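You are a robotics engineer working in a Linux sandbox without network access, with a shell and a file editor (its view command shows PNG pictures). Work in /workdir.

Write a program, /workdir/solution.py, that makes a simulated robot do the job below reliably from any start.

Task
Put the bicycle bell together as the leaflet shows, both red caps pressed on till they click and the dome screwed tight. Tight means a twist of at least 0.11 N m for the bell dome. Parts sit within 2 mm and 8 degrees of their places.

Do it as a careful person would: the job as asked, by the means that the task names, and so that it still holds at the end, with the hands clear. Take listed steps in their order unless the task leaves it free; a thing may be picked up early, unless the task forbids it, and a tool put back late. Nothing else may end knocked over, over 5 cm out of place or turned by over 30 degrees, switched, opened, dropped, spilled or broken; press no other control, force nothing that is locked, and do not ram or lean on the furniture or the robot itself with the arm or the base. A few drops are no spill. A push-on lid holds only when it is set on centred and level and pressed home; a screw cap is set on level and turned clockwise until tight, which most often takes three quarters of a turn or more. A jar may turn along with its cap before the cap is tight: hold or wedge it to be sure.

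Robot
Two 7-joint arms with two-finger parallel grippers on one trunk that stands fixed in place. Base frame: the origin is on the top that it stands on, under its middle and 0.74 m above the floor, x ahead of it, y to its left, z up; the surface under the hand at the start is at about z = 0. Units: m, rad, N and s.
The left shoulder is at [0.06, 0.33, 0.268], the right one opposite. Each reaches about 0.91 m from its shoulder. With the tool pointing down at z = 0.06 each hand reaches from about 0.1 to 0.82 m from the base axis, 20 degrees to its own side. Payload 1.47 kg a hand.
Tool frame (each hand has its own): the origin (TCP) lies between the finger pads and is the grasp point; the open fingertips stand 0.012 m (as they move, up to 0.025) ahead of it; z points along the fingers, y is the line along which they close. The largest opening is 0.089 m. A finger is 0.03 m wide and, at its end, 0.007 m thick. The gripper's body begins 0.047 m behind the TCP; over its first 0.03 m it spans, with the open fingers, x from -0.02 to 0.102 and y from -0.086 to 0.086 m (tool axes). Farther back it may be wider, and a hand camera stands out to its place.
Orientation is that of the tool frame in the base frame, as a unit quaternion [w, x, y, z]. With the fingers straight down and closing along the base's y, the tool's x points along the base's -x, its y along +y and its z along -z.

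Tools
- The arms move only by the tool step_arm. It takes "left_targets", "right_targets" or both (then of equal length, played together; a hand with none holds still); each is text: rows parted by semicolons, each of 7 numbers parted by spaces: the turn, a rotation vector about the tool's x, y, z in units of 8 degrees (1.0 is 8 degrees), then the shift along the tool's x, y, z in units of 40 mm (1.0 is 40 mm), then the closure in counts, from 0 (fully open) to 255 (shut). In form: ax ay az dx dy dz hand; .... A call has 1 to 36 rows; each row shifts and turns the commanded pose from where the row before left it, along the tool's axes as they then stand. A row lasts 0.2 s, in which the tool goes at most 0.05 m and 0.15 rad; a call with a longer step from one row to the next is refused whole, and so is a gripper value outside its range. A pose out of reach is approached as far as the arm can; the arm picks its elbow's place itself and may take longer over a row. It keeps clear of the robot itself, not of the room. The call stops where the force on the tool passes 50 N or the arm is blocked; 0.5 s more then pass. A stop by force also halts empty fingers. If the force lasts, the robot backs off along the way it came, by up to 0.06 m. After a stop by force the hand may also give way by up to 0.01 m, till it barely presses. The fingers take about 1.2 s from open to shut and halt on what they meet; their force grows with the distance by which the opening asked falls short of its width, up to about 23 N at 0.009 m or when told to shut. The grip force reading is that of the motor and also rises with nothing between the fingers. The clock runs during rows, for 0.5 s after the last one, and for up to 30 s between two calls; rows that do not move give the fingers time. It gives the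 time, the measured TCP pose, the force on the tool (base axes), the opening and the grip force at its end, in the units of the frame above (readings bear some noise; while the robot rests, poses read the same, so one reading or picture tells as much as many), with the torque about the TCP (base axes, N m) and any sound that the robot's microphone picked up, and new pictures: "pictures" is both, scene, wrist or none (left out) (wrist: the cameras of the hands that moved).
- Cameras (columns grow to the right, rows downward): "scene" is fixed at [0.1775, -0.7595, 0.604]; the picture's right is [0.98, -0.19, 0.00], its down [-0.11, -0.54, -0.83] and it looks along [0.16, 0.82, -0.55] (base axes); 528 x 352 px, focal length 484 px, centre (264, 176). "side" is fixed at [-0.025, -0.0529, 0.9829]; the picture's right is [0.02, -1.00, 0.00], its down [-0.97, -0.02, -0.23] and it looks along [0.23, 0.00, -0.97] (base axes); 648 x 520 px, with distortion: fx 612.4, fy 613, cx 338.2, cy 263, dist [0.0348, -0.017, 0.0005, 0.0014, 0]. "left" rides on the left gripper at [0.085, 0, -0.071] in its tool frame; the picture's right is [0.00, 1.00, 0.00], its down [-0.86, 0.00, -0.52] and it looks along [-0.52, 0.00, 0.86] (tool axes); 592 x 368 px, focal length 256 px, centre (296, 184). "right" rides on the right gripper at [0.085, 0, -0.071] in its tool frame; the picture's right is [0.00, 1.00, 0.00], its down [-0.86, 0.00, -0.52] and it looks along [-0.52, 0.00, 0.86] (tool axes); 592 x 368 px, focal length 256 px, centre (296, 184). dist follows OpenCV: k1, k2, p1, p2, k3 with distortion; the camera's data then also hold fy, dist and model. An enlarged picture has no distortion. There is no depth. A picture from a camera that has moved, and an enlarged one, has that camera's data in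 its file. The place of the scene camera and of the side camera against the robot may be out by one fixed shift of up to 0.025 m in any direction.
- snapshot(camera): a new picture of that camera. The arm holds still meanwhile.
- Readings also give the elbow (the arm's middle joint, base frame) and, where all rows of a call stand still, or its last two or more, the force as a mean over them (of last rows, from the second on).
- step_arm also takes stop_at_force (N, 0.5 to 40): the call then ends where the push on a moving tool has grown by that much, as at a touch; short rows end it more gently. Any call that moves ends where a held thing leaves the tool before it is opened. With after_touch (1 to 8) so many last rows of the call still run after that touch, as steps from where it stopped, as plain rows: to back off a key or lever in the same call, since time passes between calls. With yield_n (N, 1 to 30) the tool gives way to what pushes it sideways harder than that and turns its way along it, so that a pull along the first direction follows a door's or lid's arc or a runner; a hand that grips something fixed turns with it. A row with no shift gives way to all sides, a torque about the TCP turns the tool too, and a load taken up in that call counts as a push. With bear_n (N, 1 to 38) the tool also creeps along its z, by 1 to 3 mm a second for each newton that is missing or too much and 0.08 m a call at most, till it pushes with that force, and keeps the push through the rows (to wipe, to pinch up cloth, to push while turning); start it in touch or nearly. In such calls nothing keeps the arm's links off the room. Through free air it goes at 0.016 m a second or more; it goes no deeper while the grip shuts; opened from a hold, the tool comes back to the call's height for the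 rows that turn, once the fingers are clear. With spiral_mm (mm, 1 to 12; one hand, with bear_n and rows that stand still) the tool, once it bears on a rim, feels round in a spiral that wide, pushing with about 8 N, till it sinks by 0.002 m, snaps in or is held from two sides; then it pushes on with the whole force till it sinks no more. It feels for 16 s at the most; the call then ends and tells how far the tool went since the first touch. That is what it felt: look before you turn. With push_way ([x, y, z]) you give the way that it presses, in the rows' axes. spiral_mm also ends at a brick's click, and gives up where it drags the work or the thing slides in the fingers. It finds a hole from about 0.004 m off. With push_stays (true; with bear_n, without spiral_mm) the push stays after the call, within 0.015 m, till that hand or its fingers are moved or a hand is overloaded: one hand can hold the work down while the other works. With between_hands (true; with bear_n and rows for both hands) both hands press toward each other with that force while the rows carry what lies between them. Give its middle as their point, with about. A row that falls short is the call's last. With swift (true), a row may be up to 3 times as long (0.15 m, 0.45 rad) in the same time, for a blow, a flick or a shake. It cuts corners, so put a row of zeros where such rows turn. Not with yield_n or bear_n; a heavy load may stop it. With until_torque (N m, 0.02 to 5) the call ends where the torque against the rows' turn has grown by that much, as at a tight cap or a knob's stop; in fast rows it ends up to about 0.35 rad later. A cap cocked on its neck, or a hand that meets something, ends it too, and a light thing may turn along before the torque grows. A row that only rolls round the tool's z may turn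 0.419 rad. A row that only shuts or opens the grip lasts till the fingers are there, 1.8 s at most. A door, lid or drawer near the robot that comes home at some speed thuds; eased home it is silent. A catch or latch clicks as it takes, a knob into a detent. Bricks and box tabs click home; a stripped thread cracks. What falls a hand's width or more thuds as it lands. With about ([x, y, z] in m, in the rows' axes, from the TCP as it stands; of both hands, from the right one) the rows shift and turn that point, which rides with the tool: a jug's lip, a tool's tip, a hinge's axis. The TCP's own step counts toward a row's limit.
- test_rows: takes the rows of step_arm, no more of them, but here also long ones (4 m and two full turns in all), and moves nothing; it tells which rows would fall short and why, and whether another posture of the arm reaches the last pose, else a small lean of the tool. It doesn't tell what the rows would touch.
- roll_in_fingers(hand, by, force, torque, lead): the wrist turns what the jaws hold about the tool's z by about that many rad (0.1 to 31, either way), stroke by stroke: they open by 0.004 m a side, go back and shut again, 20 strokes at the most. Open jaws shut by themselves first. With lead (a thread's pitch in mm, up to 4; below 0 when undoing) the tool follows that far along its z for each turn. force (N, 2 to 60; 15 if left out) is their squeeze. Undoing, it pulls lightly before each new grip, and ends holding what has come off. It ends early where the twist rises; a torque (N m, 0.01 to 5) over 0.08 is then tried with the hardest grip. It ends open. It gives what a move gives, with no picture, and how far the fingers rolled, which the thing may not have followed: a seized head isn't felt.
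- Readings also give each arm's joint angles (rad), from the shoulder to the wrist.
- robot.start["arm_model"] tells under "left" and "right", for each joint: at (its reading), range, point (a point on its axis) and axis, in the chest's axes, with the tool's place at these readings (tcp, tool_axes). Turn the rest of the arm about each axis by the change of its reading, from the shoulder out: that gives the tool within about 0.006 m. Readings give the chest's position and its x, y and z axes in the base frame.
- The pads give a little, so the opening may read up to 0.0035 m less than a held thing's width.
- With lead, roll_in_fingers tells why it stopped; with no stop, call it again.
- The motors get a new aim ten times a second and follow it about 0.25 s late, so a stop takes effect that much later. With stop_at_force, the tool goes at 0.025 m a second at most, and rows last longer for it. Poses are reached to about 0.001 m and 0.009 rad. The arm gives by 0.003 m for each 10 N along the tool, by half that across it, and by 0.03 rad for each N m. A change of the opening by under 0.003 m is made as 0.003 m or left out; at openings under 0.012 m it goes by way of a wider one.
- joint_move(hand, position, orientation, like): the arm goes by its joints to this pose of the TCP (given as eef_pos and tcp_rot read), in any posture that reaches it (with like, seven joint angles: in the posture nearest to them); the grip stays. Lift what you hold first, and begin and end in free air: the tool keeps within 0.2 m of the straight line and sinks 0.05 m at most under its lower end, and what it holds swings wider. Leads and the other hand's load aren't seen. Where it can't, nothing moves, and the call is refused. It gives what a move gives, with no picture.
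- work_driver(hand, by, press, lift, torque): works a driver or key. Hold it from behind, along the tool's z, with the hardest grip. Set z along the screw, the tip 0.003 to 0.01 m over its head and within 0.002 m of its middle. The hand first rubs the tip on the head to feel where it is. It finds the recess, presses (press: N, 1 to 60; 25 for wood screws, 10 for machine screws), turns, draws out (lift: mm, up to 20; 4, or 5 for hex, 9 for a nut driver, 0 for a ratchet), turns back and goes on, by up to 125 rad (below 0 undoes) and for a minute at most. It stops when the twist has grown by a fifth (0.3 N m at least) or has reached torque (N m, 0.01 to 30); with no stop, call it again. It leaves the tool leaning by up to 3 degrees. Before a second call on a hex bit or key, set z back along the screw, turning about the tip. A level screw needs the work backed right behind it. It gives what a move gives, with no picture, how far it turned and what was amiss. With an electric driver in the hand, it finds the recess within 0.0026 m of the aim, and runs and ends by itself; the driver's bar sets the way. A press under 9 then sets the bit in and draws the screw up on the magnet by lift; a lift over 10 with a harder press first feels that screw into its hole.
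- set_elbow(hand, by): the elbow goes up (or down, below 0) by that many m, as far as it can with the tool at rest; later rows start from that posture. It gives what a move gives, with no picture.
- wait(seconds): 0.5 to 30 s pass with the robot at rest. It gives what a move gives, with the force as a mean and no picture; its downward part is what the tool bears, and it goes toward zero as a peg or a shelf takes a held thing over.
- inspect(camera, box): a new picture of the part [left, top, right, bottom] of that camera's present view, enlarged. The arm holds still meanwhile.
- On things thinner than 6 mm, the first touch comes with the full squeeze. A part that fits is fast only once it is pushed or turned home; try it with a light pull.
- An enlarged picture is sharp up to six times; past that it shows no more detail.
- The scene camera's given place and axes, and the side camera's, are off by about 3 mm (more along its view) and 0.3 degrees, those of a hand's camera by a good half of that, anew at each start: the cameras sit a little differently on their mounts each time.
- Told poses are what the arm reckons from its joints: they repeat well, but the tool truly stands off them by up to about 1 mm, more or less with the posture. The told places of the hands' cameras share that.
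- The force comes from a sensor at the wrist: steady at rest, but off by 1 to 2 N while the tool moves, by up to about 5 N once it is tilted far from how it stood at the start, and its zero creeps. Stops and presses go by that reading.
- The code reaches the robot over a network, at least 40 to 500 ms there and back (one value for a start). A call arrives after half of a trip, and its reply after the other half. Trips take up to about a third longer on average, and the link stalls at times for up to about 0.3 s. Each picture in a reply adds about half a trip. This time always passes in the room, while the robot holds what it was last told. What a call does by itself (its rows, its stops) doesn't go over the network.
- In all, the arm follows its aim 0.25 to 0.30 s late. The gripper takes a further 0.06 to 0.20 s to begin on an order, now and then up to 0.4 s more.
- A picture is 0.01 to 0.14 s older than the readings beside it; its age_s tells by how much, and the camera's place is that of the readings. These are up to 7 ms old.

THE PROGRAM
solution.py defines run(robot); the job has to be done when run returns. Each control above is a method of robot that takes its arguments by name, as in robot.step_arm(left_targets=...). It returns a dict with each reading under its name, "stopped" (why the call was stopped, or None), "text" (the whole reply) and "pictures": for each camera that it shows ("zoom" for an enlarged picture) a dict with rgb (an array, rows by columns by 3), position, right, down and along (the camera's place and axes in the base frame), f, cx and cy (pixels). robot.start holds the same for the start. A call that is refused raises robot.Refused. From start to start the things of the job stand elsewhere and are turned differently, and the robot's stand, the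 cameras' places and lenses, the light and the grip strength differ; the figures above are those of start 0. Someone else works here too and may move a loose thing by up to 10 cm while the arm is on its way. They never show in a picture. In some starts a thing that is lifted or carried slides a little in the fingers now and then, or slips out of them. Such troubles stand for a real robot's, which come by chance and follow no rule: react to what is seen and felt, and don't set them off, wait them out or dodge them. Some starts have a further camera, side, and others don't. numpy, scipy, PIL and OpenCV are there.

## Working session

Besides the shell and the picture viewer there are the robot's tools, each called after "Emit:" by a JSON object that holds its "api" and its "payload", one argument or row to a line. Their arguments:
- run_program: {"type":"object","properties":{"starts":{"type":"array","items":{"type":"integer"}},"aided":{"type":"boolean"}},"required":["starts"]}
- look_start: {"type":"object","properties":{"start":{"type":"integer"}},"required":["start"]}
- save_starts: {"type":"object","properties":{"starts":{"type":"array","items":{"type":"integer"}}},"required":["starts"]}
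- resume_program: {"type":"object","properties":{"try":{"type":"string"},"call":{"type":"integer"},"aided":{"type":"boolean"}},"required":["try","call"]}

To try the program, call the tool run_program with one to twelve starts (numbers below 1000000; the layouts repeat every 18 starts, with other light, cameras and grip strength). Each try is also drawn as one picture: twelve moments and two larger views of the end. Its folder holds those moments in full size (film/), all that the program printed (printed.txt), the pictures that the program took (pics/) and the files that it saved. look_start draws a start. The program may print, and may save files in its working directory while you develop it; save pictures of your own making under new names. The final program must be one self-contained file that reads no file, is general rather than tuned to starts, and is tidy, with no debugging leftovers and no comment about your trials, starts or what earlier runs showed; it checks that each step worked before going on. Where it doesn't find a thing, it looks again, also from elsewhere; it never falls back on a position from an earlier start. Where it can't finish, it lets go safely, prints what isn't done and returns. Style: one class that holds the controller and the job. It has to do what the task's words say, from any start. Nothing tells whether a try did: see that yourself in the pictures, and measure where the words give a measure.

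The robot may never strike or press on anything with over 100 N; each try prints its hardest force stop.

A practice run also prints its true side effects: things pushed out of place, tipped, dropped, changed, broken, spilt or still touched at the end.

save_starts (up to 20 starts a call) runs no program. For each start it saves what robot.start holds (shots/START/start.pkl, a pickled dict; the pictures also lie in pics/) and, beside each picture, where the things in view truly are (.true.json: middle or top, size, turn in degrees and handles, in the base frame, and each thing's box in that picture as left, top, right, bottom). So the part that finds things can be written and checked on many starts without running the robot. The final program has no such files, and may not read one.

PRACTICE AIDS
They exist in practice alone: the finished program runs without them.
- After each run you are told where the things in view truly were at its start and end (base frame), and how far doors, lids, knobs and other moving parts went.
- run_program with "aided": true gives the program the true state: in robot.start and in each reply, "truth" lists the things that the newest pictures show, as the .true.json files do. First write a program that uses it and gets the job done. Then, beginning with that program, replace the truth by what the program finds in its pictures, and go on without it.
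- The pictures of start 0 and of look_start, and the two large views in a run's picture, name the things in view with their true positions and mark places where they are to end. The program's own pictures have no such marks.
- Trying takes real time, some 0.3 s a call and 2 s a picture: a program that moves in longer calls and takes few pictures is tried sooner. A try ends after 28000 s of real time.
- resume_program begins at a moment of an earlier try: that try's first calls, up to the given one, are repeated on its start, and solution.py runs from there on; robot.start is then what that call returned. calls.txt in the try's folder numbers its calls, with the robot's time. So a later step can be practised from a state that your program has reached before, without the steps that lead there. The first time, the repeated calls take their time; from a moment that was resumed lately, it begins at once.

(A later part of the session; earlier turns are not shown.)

```bash
cd /workdir; ls; wc -l src/*; cat src/c_arm.py
```

```text
dev
pics
runs
shots
solution.py
src
src_v1
start0
v
  210 src/a_geo.py
  139 src/b_vis.py
   65 src/b_wsee.py
   60 src/b_xkin.py
  290 src/c_arm.py
   78 src/d_find.py
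  309 src/e_job.py
 1151 total
# ---------------------------------------------------------------------------------- the job
TRAVEL, ROLL_HEIGHT = 190, 290
# Things to keep clear of, as upright cylinders: x, y, radius, top.
TRUNK_POSTS = [(0, 0, 48, 55), (48, 0, 25, 112), (-10, 0, 22, 900)]
STAND_POSTS = [(0, 0, 30, 32), (-38, 0, 9, 14), (0, 41, 19, -6), (0, -33, 16, -6),
               *[(0, y, 34, -62) for y in (-33, 0, 33)], *[(x, y, 12, -56) for x in (-23, 23) for y in (-53, 53)]]

# rest: height of the origin on its board or the table; patch: radii of its colour patch;
# period: its turn of symmetry; width, opening: jaws on it and round it; tips: where the
# fingertips hold it, above its origin; entry: how far it slides down its pin.
Kind = namedtuple("Kind", "shape rest patch period width opening tips entry")
KINDS = {"stand": Kind(STAND, 72, (40, 72), 360, 0, 0, 0, 0),
         "lever": Kind(LEVER, 27, (15, 25), 360, 4, 16, 0.8, 9),
         "gear": Kind(GEAR, 29.5, (8, 14), 18, 18.4, 28, -4, 9.6),
         "rotor": Kind(ROTOR, 36.5, (12, 23), 180, 12, 21, -7.5, 27),
         "ring": Kind(RING, 25, (7, 11), 0, 14, 22, -4.5, 7),
         "cap": Kind(CAP, 27, (5, 10), 0, 10, 18, -5, 4),
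         "dome": Kind(DOME, 0, (21, 33), 0, 57, 68, 3, 24)}

# The leaflet's steps, each with the part's seat on the stand; the dome's is the start of its thread.
STEPS = [("lever", shift(*LEVER_PIN, 7) @ spin(-10)), ("gear", shift(*GEAR_PIN, 9.5)), ("rotor", shift(z=19.5)),
         *[("ring", shift(*peg, 17)) for peg in PEGS], *[("cap", shift(*peg, 24)) for peg in PEGS],
         ("dome", shift(z=9))]
THREAD, TIGHT = 3.2, 0.18

# grip: the tool's pose in the frame of the part, once that is turned by `turn` about its own axis.
Plan = namedtuple("Plan", "cost hand wrist turn grip")
# where: the part's pose in the tool frame; origin: its pose before it was taken.
Held = namedtuple("Held", "name where origin")


class Hitch(Exception):
    """A step did not work out."""


class BellAssembly:
    """Controller of both arms and their cameras, and the job itself."""

    def __init__(self, robot):
        self.robot, self.state = robot, robot.start
        self.hand = "left"
        self.aim = {hand: self.tool(hand) for hand in HANDS}
        self.closure = dict.fromkeys(HANDS, 0)
        self.arms = {hand: self.read_arm(hand) for hand in HANDS}
        self.told_mount = {hand: inverse(self.tool(hand)) @ self.told_camera(robot.start["pictures"][hand])
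                           for hand in HANDS}
        self.mount = dict(self.told_mount)
        self.calibrated = set()
        self.known = {name: [] for name in KINDS}
        self.table = [-500, 500]
        self.paper = np.zeros((0, 2))
        self.fitted = []
        self.held = None
        self.sounds = ""

    # ------------------------------------------------------------------------------ readings

    def call(self, control, **arguments):
        """Calls one of the robot's controls and notes any sound that comes with the reply."""
        reply = getattr(self.robot, control)(**arguments)
        self.sounds += " ".join(row for row in reply["text"].splitlines() if "heard" in row)
        return reply

    def read_arm(self, hand):
        model = self.robot.start["arm_model"][hand]
        axes = np.array(model["axis"])
        turn = Rotation.from_matrix(np.array(model["tool_axes"]).T).as_rotvec(degrees=True)
        return {"at": np.degrees(model["at"]), "range": np.degrees(model["range"]),
                "point": 1000 * np.array(model["point"]), "axis": axes / np.linalg.norm(axes, axis=1)[:, None],
                "tool": pose(1000 * np.array(model["tcp"]), turn),
                "chest": 1000 * np.array(self.robot.start["chest position"])}

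    def tool(self, hand=None):
        w, x, y, z = self.state[f"{hand or self.hand}_tcp_rot"]
        return pose(1000 * np.array(self.state[f"{hand or self.hand}_eef_pos"]),
                    Rotation.from_quat([x, y, z, w]).as_rotvec(degrees=True))

    def width(self):
        return 1000 * self.state[f"{self.hand}_grip_width"]

    def force(self):
        return np.array(self.state[f"{self.hand}_force"])

    def twist(self):
        return self.state[f"{self.hand}_torque"][2]

    def angles(self):
        return np.degrees(self.state[f"{self.hand}_joint angles"])

    def wrist(self):
        return min(WRISTS, key=lambda wrist: abs(wrist - self.angles()[4]))

    @staticmethod
    def told_camera(picture):
        axes = Rotation.from_matrix(np.array([picture[key] for key in ("right", "down", "along")]).T)
        return pose(1000 * np.array(picture["position"]), axes.as_rotvec(degrees=True))

    def look(self, at=None, size=None):
        """A view through the working hand's camera, enlarged to show `size` mm around `at`."""
        whole = self.robot.start["pictures"][self.hand]
        if at is None:
            picture = self.call("snapshot", camera=self.hand)["pictures"][self.hand]
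        else:
            frame = np.array(whole["rgb"].shape[1::-1])
            x, y, depth = carry(inverse(self.tool() @ self.mount[self.hand]), at)
            half = frame / 2 * np.clip(size * whole["f"] / depth / frame[1], 1 / 6, 1)
            middle = np.clip([whole["cx"], whole["cy"]] + whole["f"] * np.array([x, y]) / depth, half, frame - half)
            window = [round(v) for v in (*(middle - half), *(middle + half))]
            picture = self.call("inspect", camera=self.hand, box=window)["pictures"]["zoom"]
        tool = self.told_camera(picture) @ inverse(self.told_mount[self.hand])
        rgb = np.asarray(picture["rgb"])
        return {"rgb": rgb, "soft": cv2.GaussianBlur(np.sqrt(np.float32(rgb) + 4), (0, 0), 1),
                "f": picture["f"], "centre": np.array([picture["cx"], picture["cy"]]),
                "camera": tool @ self.mount[self.hand], "tool": tool,
                "screens": [(fingers(self.width(), 0.3), tool @ FINGER_AXES)]}

    # ------------------------------------------------------------------------------ room to move

    def paper_gap(self, points):
        """How far the points stay in front of the leaflets, which lean away from the robot."""
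        beside = np.abs(points[:, 1:2] - self.paper[:, 1]) < 15
        return np.min(np.where(beside, self.paper[:, 0] + 0.4 * points[:, 2:] - points[:, :1], 999), initial=999)

    def clearance(self, tool, width):
        """The least gap between the hand at this pose and the things on the table."""
        posts = TRUNK_POSTS + [(*self.arms[hand]["point"][0, :2], 62, 330) for hand in HANDS]
        for stand in self.known["stand"]:
            posts += [(*carry(stand, (x, y, 0))[:2], radius, stand[2, 3] + top) for x, y, radius, top in STAND_POSTS]
        for name in set(KINDS) - {"stand"}:
            posts += [(*where[:2, 3], KINDS[name].patch[1] - 3, where[2, 3] + (30 if name == "dome" else 6))
                      for where in self.known[name]]
        posts, points = np.array(posts), carry(tool, hand_cloud(width))
        gaps = np.maximum(np.linalg.norm(points[:, None, :2] - posts[:, :2], axis=2) - posts[:, 2],
                          points[:, 2:] - posts[:, 3])
        return min(gaps.min(), self.paper_gap(points))

    def room(self, hand, angles):
        """How far elbow and hand stay over the stretch of table that has been seen, and so clear of any wall."""
        tool, joints, _ = arm_chain(self.arms[hand], angles)
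        ys = np.vstack([joints[3:], carry(tool, [(0, 0, 0), (70, 0, -70)])])[:, 1]
        return min(ys.min() - min(self.table), max(self.table) - ys.max()) - 90

    def effort(self, hand, goal, wrist):
        """How awkward a pose is for a hand: for its joints, its elbow, and for nearness to the shoulders."""
        angles = joint_angles(self.arms[hand], goal, wrist)
        room = -1 if angles is None else self.room(hand, angles)
        if room < 0:
            return np.inf
        flange_and_camera = carry(goal, [(0, 0, -200), (100, 0, -70)])[:, :2]
        crowding = 0
        for side in HANDS:
            needed = (215, 160) if side != hand else (150 if wrist > 0 else 195, 135)
            distances = np.linalg.norm(flange_and_camera - self.arms[side]["point"][0, :2], axis=1)
            crowding += np.maximum(needed - distances, 0).sum()
        return strain(self.arms[hand], angles) + crowding / 8 + max(0, 50 - room) / 25

    # ------------------------------------------------------------------------------ motion

    def path(self, goals, pace):
        """Poses that lead from the commanded one straight from goal to goal, `pace` mm at a time,
        in steps that the arm takes without rounding them."""
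        path = [self.aim[self.hand]]
        for start, goal in zip([path[0], *goals], goals):
            way = inverse(start) @ goal
            count = int(max(1, np.ceil(np.linalg.norm(way[:3, 3]) / pace), np.ceil(np.linalg.norm(turn_of(way)) / 8)))
            for part in np.arange(1, count + 1) / count:
                step = inverse(path[-1]) @ start @ pose(part * way[:3, 3], part * turn_of(way))
                path.append(path[-1] @ pose(step[:3, 3].round(1), np.degrees(np.radians(turn_of(step)).round(3))))
        return path

    def targets(self, path):
        steps = [inverse(before) @ after for before, after in zip(path, path[1:])]
        rows = [" ".join(f"{v:.5f}" for v in (*turn_of(step) / 8, *step[:3, 3] / 40)) for step in steps]
        return {f"{self.hand}_targets": "; ".join(f"{row} {self.closure[self.hand]}" for row in rows)}

    def in_reach(self, *goals):
        return "fall short" not in self.call("test_rows", **self.targets(self.path(goals, 1000)[:37]))["text"]

    def move(self, *goals, pace=30, width=None, rest=0, **options):
        """Moves the working hand straight through the goals; tells whether it got there unhindered."""
        if width is not None:
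            self.closure[self.hand] = int(np.clip(round(255 * (1 - width / OPEN)), 0, 255))
        path = self.path(goals or [self.aim[self.hand]], pace)
        path += [path[-1]] * rest
        for first in range(0, len(path) - 1, 36):
            stretch = path[first:first + 37]
            self.state = self.call("step_arm", **self.targets(stretch), **options)
            if not self.arrive(stretch):
                return False
        return True

    def arrive(self, path):
        """Whether the last call ran to the end of its path; notes the pose that later rows start from."""
        arrived = not self.state["stopped"] and "out of reach" not in self.state["text"]
        self.aim[self.hand] = path[-1] if arrived else self.tool()
        if self.held and "left the tool" in self.state["text"]:
            name, self.held = self.held.name, None
            raise Hitch(f"the {name} has slipped out of the fingers")
        if "on the row's line" in self.state["text"]:
            way = (path[-1] - path[0])[:3, 3]
            self.aim[self.hand] = shift(*way * (way @ (self.tool() - path[-1])[:3, 3]) / (way @ way + 1e-9)) @ path[-1]
        return arrived

    def rise(self, height=TRAVEL, ahead=-np.inf):
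        """Draws the hand up to at least this height, and at least so far ahead of the trunk."""
        x, _, z = self.aim[self.hand][:3, 3]
        if height > z + 1 or ahead > x + 1:
            self.move(shift(max(0, ahead - x), 0, max(0, height - z)) @ self.aim[self.hand])

    def joint_move(self, *route):
        """Goes through these postures in free air if there is room all the way; tells whether it got there."""
        legs = zip([self.angles(), *route], route)
        room = [self.room(self.hand, angles) for leg in legs for angles in np.linspace(*leg, 6)]
        if min(room) < min(0, room[0]):
            return False
        for angles in route:
            goal = arm_chain(self.arms[self.hand], angles)[0]
            x, y, z, w = Rotation.from_matrix(goal[:3, :3]).as_quat().tolist()
            try:
                self.state = self.call("joint_move", hand=self.hand, position=(goal[:3, 3] / 1000).tolist(),
                                       orientation=[w, x, y, z], like=np.radians(angles).tolist())
            except self.robot.Refused:
                return False
            if not self.arrive([goal]):
                return False
        return True

    def roll_over(self, wrist):
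        """Rolls the forearm to this posture, high over the table and in steps that keep the swing known."""
        for x, y in ((330, 250), (330, 120), (330, 380), (400, 150), (400, 300), (380, 30)):
            station = (x, y * SIDE[self.hand], ROLL_HEIGHT)
            ends = [joint_angles(self.arms[self.hand], hand_pose(station, 180 * bool(roll)), roll)
                    for roll in (self.wrist(), wrist)]
            if all(end is not None for end in ends) and self.joint_move(*np.linspace(*ends, 4)):
                return True
        return False

    def swing(self, goal, wrist=0):
        """Carries the hand through free air to above the goal, or to a roomier pose near that."""
        goal = shift(z=max(0, TRAVEL - goal[2, 3])) @ goal
        self.rise(140)
        self.rise(TRAVEL, ahead=170)
        for roll in (0, wrist):
            if self.wrist() not in (wrist, roll) and not self.roll_over(roll):
                return False
        for start in ((TRAVEL, 170), (TRAVEL + 60, 260)):
            self.rise(*start)
            for ahead, above in ((0, 0), (0, 60), (50, 30), (100, 50), (50, 100), (150, 100)):
                gate = shift(ahead, 0, above) @ goal
                if (self.effort(self.hand, gate, wrist) < 4 + ahead / 50
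                        and self.joint_move(joint_angles(self.arms[self.hand], gate, wrist))):
                    return True
        return False

    def park(self):
        """Puts the working hand high on its own side, clear of the work and of the other arm."""
        return self.swing(hand_pose((300, 370 * SIDE[self.hand], 520), 0))

    def use(self, hand):
        if hand != self.hand:
            if not self.park():
                raise Hitch(f"the {self.hand} hand cannot get out of the way")
            self.hand = hand
        if hand not in self.calibrated:
            self.calibrate()

    def hover(self, goal, wrist, axis, lift, target, size, width=None):
        """Brings the hand to `lift` over the goal along the axis, with a steep view of the target on the
        way and a slanting one there. Returns both views and the way back, or None if there is no way."""
        high = shift(*axis * max(95, 145 - goal[2, 3])) @ goal
        near = shift(*axis * lift) @ goal
        outlooks = []
        for x, y, cost in ((-70, 0, 0), (-30, 60, 0.5), (-30, -60, 0.5), (20, 60, 1), (20, -60, 1), (0, 0, 3)):
            outlook = shift(*(high[:3, :2] @ (x, y))[:2]) @ high
            if self.clearance(outlook, width or self.width()) > 10:
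                outlooks.append((cost + self.effort(self.hand, outlook, wrist), outlook))
        outlooks = [outlook for cost, outlook in sorted(outlooks, key=lambda entry: entry[0]) if cost < np.inf]
        if not (outlooks and self.swing(outlooks[0], wrist)):
            return None
        for outlook in outlooks[:3]:
            way = [outlook, shift(*axis * 45) @ near, near]
            if self.in_reach(*way, goal):
                if not self.move(outlook, width=width):
                    return None
                steep = self.look(target, size)
                if not self.move(*way[1:], pace=20, rest=1):
                    return None
                return [steep, self.look(target, size)], way[::-1]
        return None
```

```bash
cd /workdir; cat src/e_job.py; cat dev/dbg.py
```

```text
    # ------------------------------------------------------------------------------ picking

    @staticmethod
    def grips(name, seat):
        """Ways to hold a part that leave the fingers room at its seat, each with a cost."""
        kind = KINDS[name]
        inward = -1 if seat[1, 3] > 0 else 1
        for side in (1, -1):
            if name == "dome":
                styles = [(0, 0), (9, 0), (-9, 0), (9, 15), (-9, -15)]
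            else:
                offset = -7 * side * inward * (name in ("gear", "ring", "cap"))
                styles = [(offset, 0), (offset, -15 * side * inward)][:1 + (name != "lever")]
            facing = 90 * side + {"gear": 18, "dome": -75}.get(name, 0)
            for offset, pitch in styles:
                tips = hand_pose((-18.3 * (name == "lever"), 0, kind.tips), facing, pitch)
                yield (abs(pitch) / 6 + (name == "dome") * abs(offset) / 6,
                       tips @ shift(offset, 0, -tip_reach(kind.width)))

    def postures(self, hand, goal):
        """The effort of working at a pose with each of the wrist's postures."""
        return [(self.effort(hand, goal, wrist) + 0.3 * min(10, self.effort(hand, shift(z=90) @ goal, wrist)), wrist)
                for wrist in WRISTS]

    def plans(self, name, where, seat):
        """The ways to take a part from `where` to its seat, easiest first."""
        kind, plans = KINDS[name], []
        for awkward, grip in self.grips(name, seat):
            at_seat = {hand: self.postures(hand, self.known["stand"][0] @ seat @ grip) for hand in HANDS}
            for turn in range(0, 360, kind.period or 24):
                take = where @ spin(turn) @ grip
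                gap = min(self.clearance(shift(*where[:3, 2] * lift) @ take, kind.opening) for lift in (0, 40))
                for hand in HANDS:
                    if gap < 1 or min(at_seat[hand])[0] > 8:
                        continue
                    for cost, wrist in self.postures(hand, take):
                        cost += min(effort + (other != wrist) for effort, other in at_seat[hand])
                        cost += awkward + 0.3 * (hand != self.hand) + max(0, 20 - gap) / 5
                        plans.append(Plan(cost, hand, wrist, turn, grip))
        return sorted((plan for plan in plans if plan.cost < 30), key=lambda plan: plan.cost)

    def measure(self, name, views, guess, radius):
        """A part's pose from two views, and how well they show it."""
        free = 4 if name == "dome" else 0.3
        views = [crisp(view) for view in views] if name == "dome" else views
        return cross_sight(views, KINDS[name].shape, [guess], radius,
                           (5, 5, 2, free, free, 10 if KINDS[name].period else 0.1))

    def check_hold(self):
        """Looks where the held part now sits in the fingers."""
        name, kind = self.held.name, KINDS[self.held.name]
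        if self.width() < kind.width / 2:
            self.held = None
            raise Hitch(f"the {name} is not in the fingers")
        view = self.look(carry(self.tool() @ self.held.where, (0, 0, 15 * (name == "dome"))), 2 * kind.patch[1] + 12)
        view = crisp(view) if name == "dome" else view
        guess = view["tool"] @ self.held.where
        turns = (0, -6, 6) if name == "gear" else (0,)
        spare = 4 if kind.period else 0.1
        where, share = max((fit([view], kind.shape, guess @ spin(turn), (0.4, 0.4, 0.4, 2, 2, spare)) for turn in turns),
                           key=lambda result: result[1])
        if share < 0.6 or np.linalg.norm((where - guess)[:3, 3]) > 1:
            tilts = [guess @ spin(turn) @ pose(turn=guess[:3, :3].T @ view["tool"][:3, 1] * tilt)
                     for turn in turns for tilt in (0, -8, 8, -16, 16)]
            where, share = max((where, share), sight(view, kind.shape, tilts, 8, (3, 3, 3, 5, 5, spare)),
                               key=lambda result: result[1])
        else:
            where = slide(view, where, guess, where[:3, 3] - view["camera"][:3, 3])
        if share < 0.4:
            raise Hitch(f"the {name} does not show in the fingers")
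        self.held = self.held._replace(where=inverse(view["tool"]) @ where)

    def approach(self, name, where, seat):
        """Brings an open hand over the part by the easiest plan that the arm can follow."""
        kind, plans = KINDS[name], self.plans(name, where, seat)
        centre = carry(where, (0, 0, 15 * (name == "dome")))
        for _ in range(min(len(plans), 16)):
            plan = min(plans, key=lambda other: other.cost)
            self.use(plan.hand)
            sights = self.hover(where @ spin(plan.turn) @ plan.grip, plan.wrist, where[:3, 2], 36,
                                centre, 2 * kind.patch[1] + 14, kind.opening)
            if sights:
                return plan, *sights
            plans = [other._replace(cost=other.cost + 0.7 * (other[1:3] == plan[1:3]))
                     for other in plans if other is not plan]
        raise Hitch(f"no hand can get at the {name}")

    def pick(self, name, seat):
        """Takes a part of this kind in a grip with which it can go onto the seat."""
        if not self.known[name]:
            raise Hitch(f"the {name} is not to be seen")
        guess = self.known[name].pop(0)
        plan, views, way_back = self.approach(name, guess, seat)
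        where, share = self.measure(name, views, guess, 8)
        if share < 0.55:
            raise Hitch(f"the {name} is no longer where it was")
        if tilt_of(where) < 5:
            where = shift(*where[:3, 3]) @ spin(yaw_of(where))
        where = where @ spin(plan.turn)
        take = where @ plan.grip
        above = shift(*where[:3, 2] * (32 if name == "dome" else 20)) @ take
        if not (self.move(above, pace=10) and self.move(take, pace=3, stop_at_force=6)):
            raise Hitch(f"the fingers cannot get round the {name}")
        self.move(width=0)
        self.held = Held(name, inverse(self.tool()) @ where, where)
        self.move(shift(*where[:3, 2] * 20) @ take, pace=3)
        self.check_hold()
        self.move(*way_back[1:], pace=20)

    # ------------------------------------------------------------------------------ placing

    def hover_any(self, goal, lift, width=None):
        """Hovers over a pose at the bell with the easiest wrist posture that gets there; returns both views."""
        stand = self.known["stand"][0]
        for cost, wrist in sorted((cost + (wrist != self.wrist()), wrist) for cost, wrist in self.postures(self.hand, goal)):
            sights = cost < np.inf and self.hover(goal, wrist, stand[:3, 2], lift, carry(stand, (0, 0, 8)), 80, width)
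            if sights:
                return sights[0]
        raise Hitch("the hand cannot get to the bell")

    def locate_stand(self, views):
        """Measures the stand anew, as the working hand sees it in its present posture."""
        views = [{**view, "screens": view["screens"] + self.assembly()[1:]} for view in views]
        before = self.known["stand"][0]
        stand, share = cross_sight(views, STAND, [before], 5, (3, 3, 3, 0.1, 0.1, 1))
        if share > 0.5:
            stand = slide(views[1], stand, (stand + before) / 2, (0, 0, 1))
            self.known["stand"] = [shift(*stand[:3, 3]) @ spin(yaw_of(stand))]
        return self.known["stand"][0]

    def fitted_turn(self, name, view):
        """How far the lever or the rotor stands turned from its seat."""
        shape, seat = KINDS[name].shape, self.known["stand"][0] @ dict(STEPS)[name]
        view = {**view, "screens": view["screens"] + [pair for pair in self.assembly() if pair[0] is not shape]}
        where, share = sight(view, shape, [seat @ spin(turn) for turn in range(-42, 43, 6)], 1, (0.5, 0.5, 0.5, 2, 2, 5))
        if share < 0.5:
            raise Hitch(f"the {name} does not show on the bell")
        return yaw_of(inverse(seat) @ where)

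    def hold_for(self, place):
        """The hand's pose that brings the held part to this place."""
        goal = place @ inverse(self.held.where)
        if self.held.name in ("lever", "rotor"):
            return goal
        return place @ spin(wrap(yaw_of(self.aim[self.hand]) - yaw_of(goal))) @ inverse(self.held.where)

    def insert(self, place):
        """Lowers the held part onto its pin; where it lands on top of that, it tries again close by."""
        entry = KINDS[self.held.name].entry
        for x, y in ((0, 0), (1, 0), (-1, 0), (0, 1), (0, -1), (2, 0), (-2, 0), (1.4, 1.4), (-1.4, -1.4), (1.4, -1.4),
                     (-1.4, 1.4)):
            goal = shift(*(spin(yaw_of(self.tool()))[:3, :2] @ (x, y))) @ self.hold_for(place)
            if self.move(shift(z=entry + 3) @ goal, pace=8, stop_at_force=8):
                self.move(shift(z=-0.5) @ goal, pace=1, rest=2, stop_at_force=7)
            self.check_hold()
            if (self.tool() @ self.held.where)[2, 3] - place[2, 3] < min(3.5, 0.7 * entry):
                return
            self.move(shift(z=3) @ self.aim[self.hand])
        raise Hitch(f"the {self.held.name} does not go on")

    def press_cap(self, home):
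        """Presses the held cap until it snaps, then turns the rotor square by it."""
        start = self.tool()
        radial = np.cross(start[:3, 1], (0, 0, 1))
        for _ in range(18):
            if "snap" in self.sounds or "click" in self.sounds or self.force()[2] > 38:
                break
            drift = (inverse(start) @ self.tool())[1, 3]
            ease = 0.15 * (self.force() @ radial) * radial - 0.7 * drift * start[:3, 1]
            self.move(shift(*ease[:2], -1.5) @ self.aim[self.hand], pace=0.75, rest=2)
        self.move(home, pace=1.5, rest=2)
        if not ("snap" in self.sounds or "click" in self.sounds):
            raise Hitch("the cap did not click")

    def screw_dome(self, place):
        """Turns the dome down its thread in quarter turns, with the fingers clear of the lever, until tight."""
        kind = KINDS["dome"]
        first = yaw_of(place) + 43 + 180 * (abs(wrap(yaw_of(self.tool()) - yaw_of(place))) > 90)
        centre = (self.tool() @ self.held.where)[:3, 3]
        grip, sweep, idle, snug = shift(*-centre) @ self.aim[self.hand], 45, self.twist(), False

        def hand_at(turn):
            return shift(*centre) @ spin(-turn) @ grip

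        for stroke in range(1, 28):
            if not snug:
                snug = not self.move(*map(hand_at, np.arange(7.5, sweep + 1, 7.5)), until_torque=0.07)
            turn = wrap(yaw_of(grip) - yaw_of(self.aim[self.hand]))
            while turn < sweep - 1:
                turn += 1.5 if self.twist() - idle > 0.13 else 4
                self.move(hand_at(turn), rest=2)
                if self.twist() - idle >= TIGHT:
                    return
            snug = self.twist() - idle > 0.05
            centre = np.r_[centre[:2] + 0.1 * self.force()[:2], place[2, 3] - min(THREAD, 0.2 * stroke)]
            grip, sweep = hand_pose((0, 0, kind.tips + tip_reach(kind.width)), first), 90
            self.held = None
            self.move(width=kind.opening - 2)
            self.move(hand_at(0))
            idle = self.twist()
            self.move(width=0)
        raise Hitch("the dome does not get tight")

    def seated(self, name, seat):
        """Whether a part is seen at its seat, from where the hand is or else from a little farther off."""
        kind, place = KINDS[name], self.known["stand"][0] @ seat @ shift(z=-THREAD * (name == "dome"))
        for _ in range(3):
            view = self.look(carry(place, (0, 0, 15 * (name == "dome"))), 2 * kind.patch[1] + 20)
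            view = crisp(view) if name == "dome" else {**view, "screens": view["screens"] + self.assembly()[1:]}
            guesses = [place @ spin(turn) for turn in ((0, -6, 6, -12, 12) if kind.period else (0,))]
            where, share = sight(view, kind.shape, guesses, 4, (1, 1, 1, 3, 3, 10 if kind.period else 0.1))
            P("SEATED", name, vec(inverse(place) @ where), round(share, 2))
            if share > 0.55 and np.linalg.norm((where - place)[:3, 3]) < 3:
                return True
            self.move(shift(z=20) @ self.aim[self.hand] @ shift(x=-20), rest=1)
        return False

    def let_go(self, name):
        """Opens the fingers round a part and draws them up clear of it."""
        self.held = None
        self.move(width=KINDS[name].opening)
        self.move(shift(z=KINDS[name].entry + 22) @ self.aim[self.hand], pace=8, rest=1)

    def place(self, name, seat):
        """Brings the held part onto its seat, fastens it if it is to be fastened, and lets go."""
        views = self.hover_any(self.known["stand"][0] @ seat @ inverse(self.held.where), KINDS[name].entry + 22)
        self.check_hold()
        for view in views:
            view["screens"].append((KINDS[name].shape, view["tool"] @ self.held.where))
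        stand = self.locate_stand(views)
        turn = self.fitted_turn("rotor", views[0]) if name in ("ring", "cap") else 0
        self.sounds = ""
        self.insert(stand @ spin(turn) @ seat)
        if name == "cap":
            self.press_cap(self.hold_for(stand @ seat))
        if name == "dome":
            self.screw_dome(stand @ seat)
        self.let_go(name)
        if not self.seated(name, seat):
            raise Hitch(f"the {name} does not sit on its seat")

    def straighten(self, name, handle, seat):
        """Turns the lever or the rotor back to its seat by a handle, if later steps have nudged it round."""
        pivot = dict(STEPS)[name]
        grips = [grip for cost, grip in self.grips(handle, seat) if cost == 0]
        grip = min(grips, key=lambda grip: min(self.postures(self.hand, self.known["stand"][0] @ seat @ grip)))
        for _ in range(4):
            views = self.hover_any(self.known["stand"][0] @ seat @ grip, 30, KINDS[handle].opening)
            stand, turn = self.locate_stand(views), self.fitted_turn(name, views[0])
            P("TURN", name, turn)
            if abs(turn) < 3.5:
                return
            way = [stand @ pivot @ spin(angle) @ inverse(pivot) @ seat @ grip for angle in np.linspace(turn, 0, 4)]
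            self.move(shift(z=15) @ way[0], pace=10)
            if self.move(way[0], pace=2, stop_at_force=6):
                self.move(width=0)
                self.move(*way[1:], pace=1, rest=2)
            self.let_go(handle)
        raise Hitch(f"the {name} does not stay straight")

    # ------------------------------------------------------------------------------ the whole job

    def put_back(self):
        """Sets the held part down where it was taken from."""
        name, where, origin = self.held
        goal = origin @ inverse(where)
        for _, wrist in sorted(self.postures(self.hand, goal)):
            if self.hover(goal, wrist, origin[:3, 2], 36, origin[:3, 3], 80):
                self.move(goal, pace=1.5, stop_at_force=5)
                return self.let_go(name)
        raise Hitch(f"the {name} cannot be set down")

    def fit_part(self, name, seat):
        """One step of the leaflet; after a hitch it looks over the table again and starts the step anew."""
        for attempt in range(6):
            try:
                if attempt:
                    self.survey()
                self.pick(name, seat)
                self.place(name, seat)
                self.fitted.append((name, seat))
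                return
            except Hitch as hitch:
                print(f"Hitch: {hitch}.")
                P("HITCH", hitch)
                if self.held and self.width() > KINDS[name].width / 2:
                    self.rise(self.aim[self.hand][2, 3] + 35)
                    self.put_back()
                self.held = None
        raise Hitch(f"the {name} could not be fitted")

    def run(self):
        try:
            for self.hand in ("right", "left"):
                self.rise(400)
                self.park()
                self.table += table_ends(self.look())
            self.survey()
            if not self.known["stand"]:
                raise Hitch("the bell's stand is not to be seen")
            for name, seat in STEPS:
                if name == "dome":
                    self.straighten("rotor", *self.fitted[-1])
                    self.straighten("lever", *STEPS[0])
                self.fit_part(name, seat)
            print("The bell is put together.")
        except Hitch as hitch:
            print(f"Stopped: {hitch}. Not done: {', '.join(name for name, _ in STEPS[len(self.fitted):])}.")
        self.park()

# ======================= development only
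import re, pickle, os, sys, traceback, time
np.set_printoptions(precision=2, suppress=True, linewidth=200)
LOG = []; DEPTH = [0]; BOT = [None]; _out = open('trace.txt', 'w')
def P(*a): print(*a, file=_out, flush=True)
def vec(T): return np.r_[T[:3, 3], turn_of(T)]
def _name(shape):
    return next((k for k, v in KINDS.items() if v.shape is shape), 'fingers' if shape is None else 'other')
def _wrapfit(f, multi):
    def g(views, shape, *a, **k):
        DEPTH[0] += 1
        try: r = f(views, shape, *a, **k)
        finally: DEPTH[0] -= 1
        if DEPTH[0] == 0:
            vs = views if multi else [views]
            guess = a[0] if f.__name__ == 'fit' else a[0][0]
            P(f'   {f.__name__} {_name(shape)} v{[v["id"] for v in vs]} at', r[0][:3, 3], 'yaw %.1f tilt %.1f q %.2f' % (yaw_of(r[0]), tilt_of(r[0]), r[1]), 'd', vec(inverse(guess) @ r[0]))
            for v in vs:
                LOG[v['id']]['fits'].append((_name(shape), r[0], r[1], np.float32(trace(v, v.get('shape', shape), r[0])[1]), [(_name(s), T) for s, T in v['screens']]))
        return r
    return g
fit = _wrapfit(fit, True); sight = _wrapfit(sight, False); cross_sight = _wrapfit(cross_sight, True)
class Dbg(BellAssembly):
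    def look(self, at=None, size=None):
        v = super().look(at, size); v['id'] = len(LOG)
        LOG.append({**{k: v[k] for k in ('rgb', 'f', 'centre', 'camera', 'tool')}, 'w': self.width(), 'hand': self.hand, 'mount': self.mount[self.hand], 'fits': [], 'name': sys._getframe(1).f_code.co_name})
        return v
    def _say(self, what, goal, ok):
        h = self.hand; s = self.state
        t = s['text']; snd = ' '.join(l for l in t.split('\n') if not any(l.startswith(p) for p in ('time_s', 'left_', 'right_', 'chest', 'head')) and l.strip())
        P(f"{s['time_s']:.0f} {what} {h[0]}", goal[:3, 3].round(1), '%.0f' % yaw_of(goal), 'err', (inverse(goal) @ self.tool())[:3, 3].round(1), 'F', (self.force() @ goal[:3, :3]).round(1), 'Tz %.2f w %.1f' % (s[h + '_torque'][2], self.width()),
          *([np.degrees(s[h + '_joint angles']).round().astype(int)] if what == 'swing' or not ok else []), '' if ok else 'FAIL', re.sub(r'(left|right) joints allow.*?\]', '', snd).replace('the force on the tool changed by as much as was asked', 'touch').replace("; the commanded pose now lies on the row's line, as far along as the tool got", '')[:500])
    def move(self, *goals, **k):
        g = goals[-1] if goals else self.aim[self.hand]
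        ok = super().move(*goals, **k); self._say('spiral' if 'spiral_mm' in k else 'move', g, ok); return ok
    def joint_move(self, *route):
        t = self.state['time_s']; WHY[0] = 'own'; ok = super().joint_move(*route); goal = arm_chain(self.arms[self.hand], route[-1])[0]
        if t != self.state['time_s']: self._say('swing', goal, ok)
        if not ok: P('   refused', self.hand, goal[:3, 3].round(), round(yaw_of(goal)), route[-1].round(), len(route), WHY[0])
        return ok
    def call(self, control, **a):
        r = super().call(control, **a)
        if 'heard' in r['text'] and control not in ('step_arm', 'joint_move'): P('   HEARD in', control, [l for l in r['text'].splitlines() if 'heard' in l])
        return r
    def in_reach(self, *goals):
        ok = super().in_reach(*goals)
        if not ok: P('   no reach', self.hand, self.wrist(), goals[-1][:3, 3].round(), round(yaw_of(goals[-1])))
        return ok
    def plans(self, name, *a):
        t = time.process_time(); r = super().plans(name, *a)
        P('   plans', len(r), '%.1fs' % (time.process_time() - t), [(round(float(p.cost), 1), p.hand[0], p.wrist, p.turn, round(tilt_of(p.grip)) - 180) for p in r[:3]]); return r
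    def pick(self, name, *a):
        P('== pick', name); return super().pick(name, *a)
    def place(self, name, *a):
        P('== place', name, vec(self.held.where)); return super().place(name, *a)
WHY = ['']
class Proxy:
    def __init__(self, r): self._r = r
    def __getattr__(self, k): return getattr(self._r, k)
    def joint_move(self, **k):
        try: return self._r.joint_move(**k)
        except self._r.Refused as e:
            WHY[0] = str(e)[:150]; raise
def run(robot):
    try:
        Dbg(Proxy(robot)).run()
    except Exception:
        P(traceback.format_exc()); print(traceback.format_exc().splitlines()[-1])
    pickle.dump(LOG, open('log.pkl', 'wb'))
```

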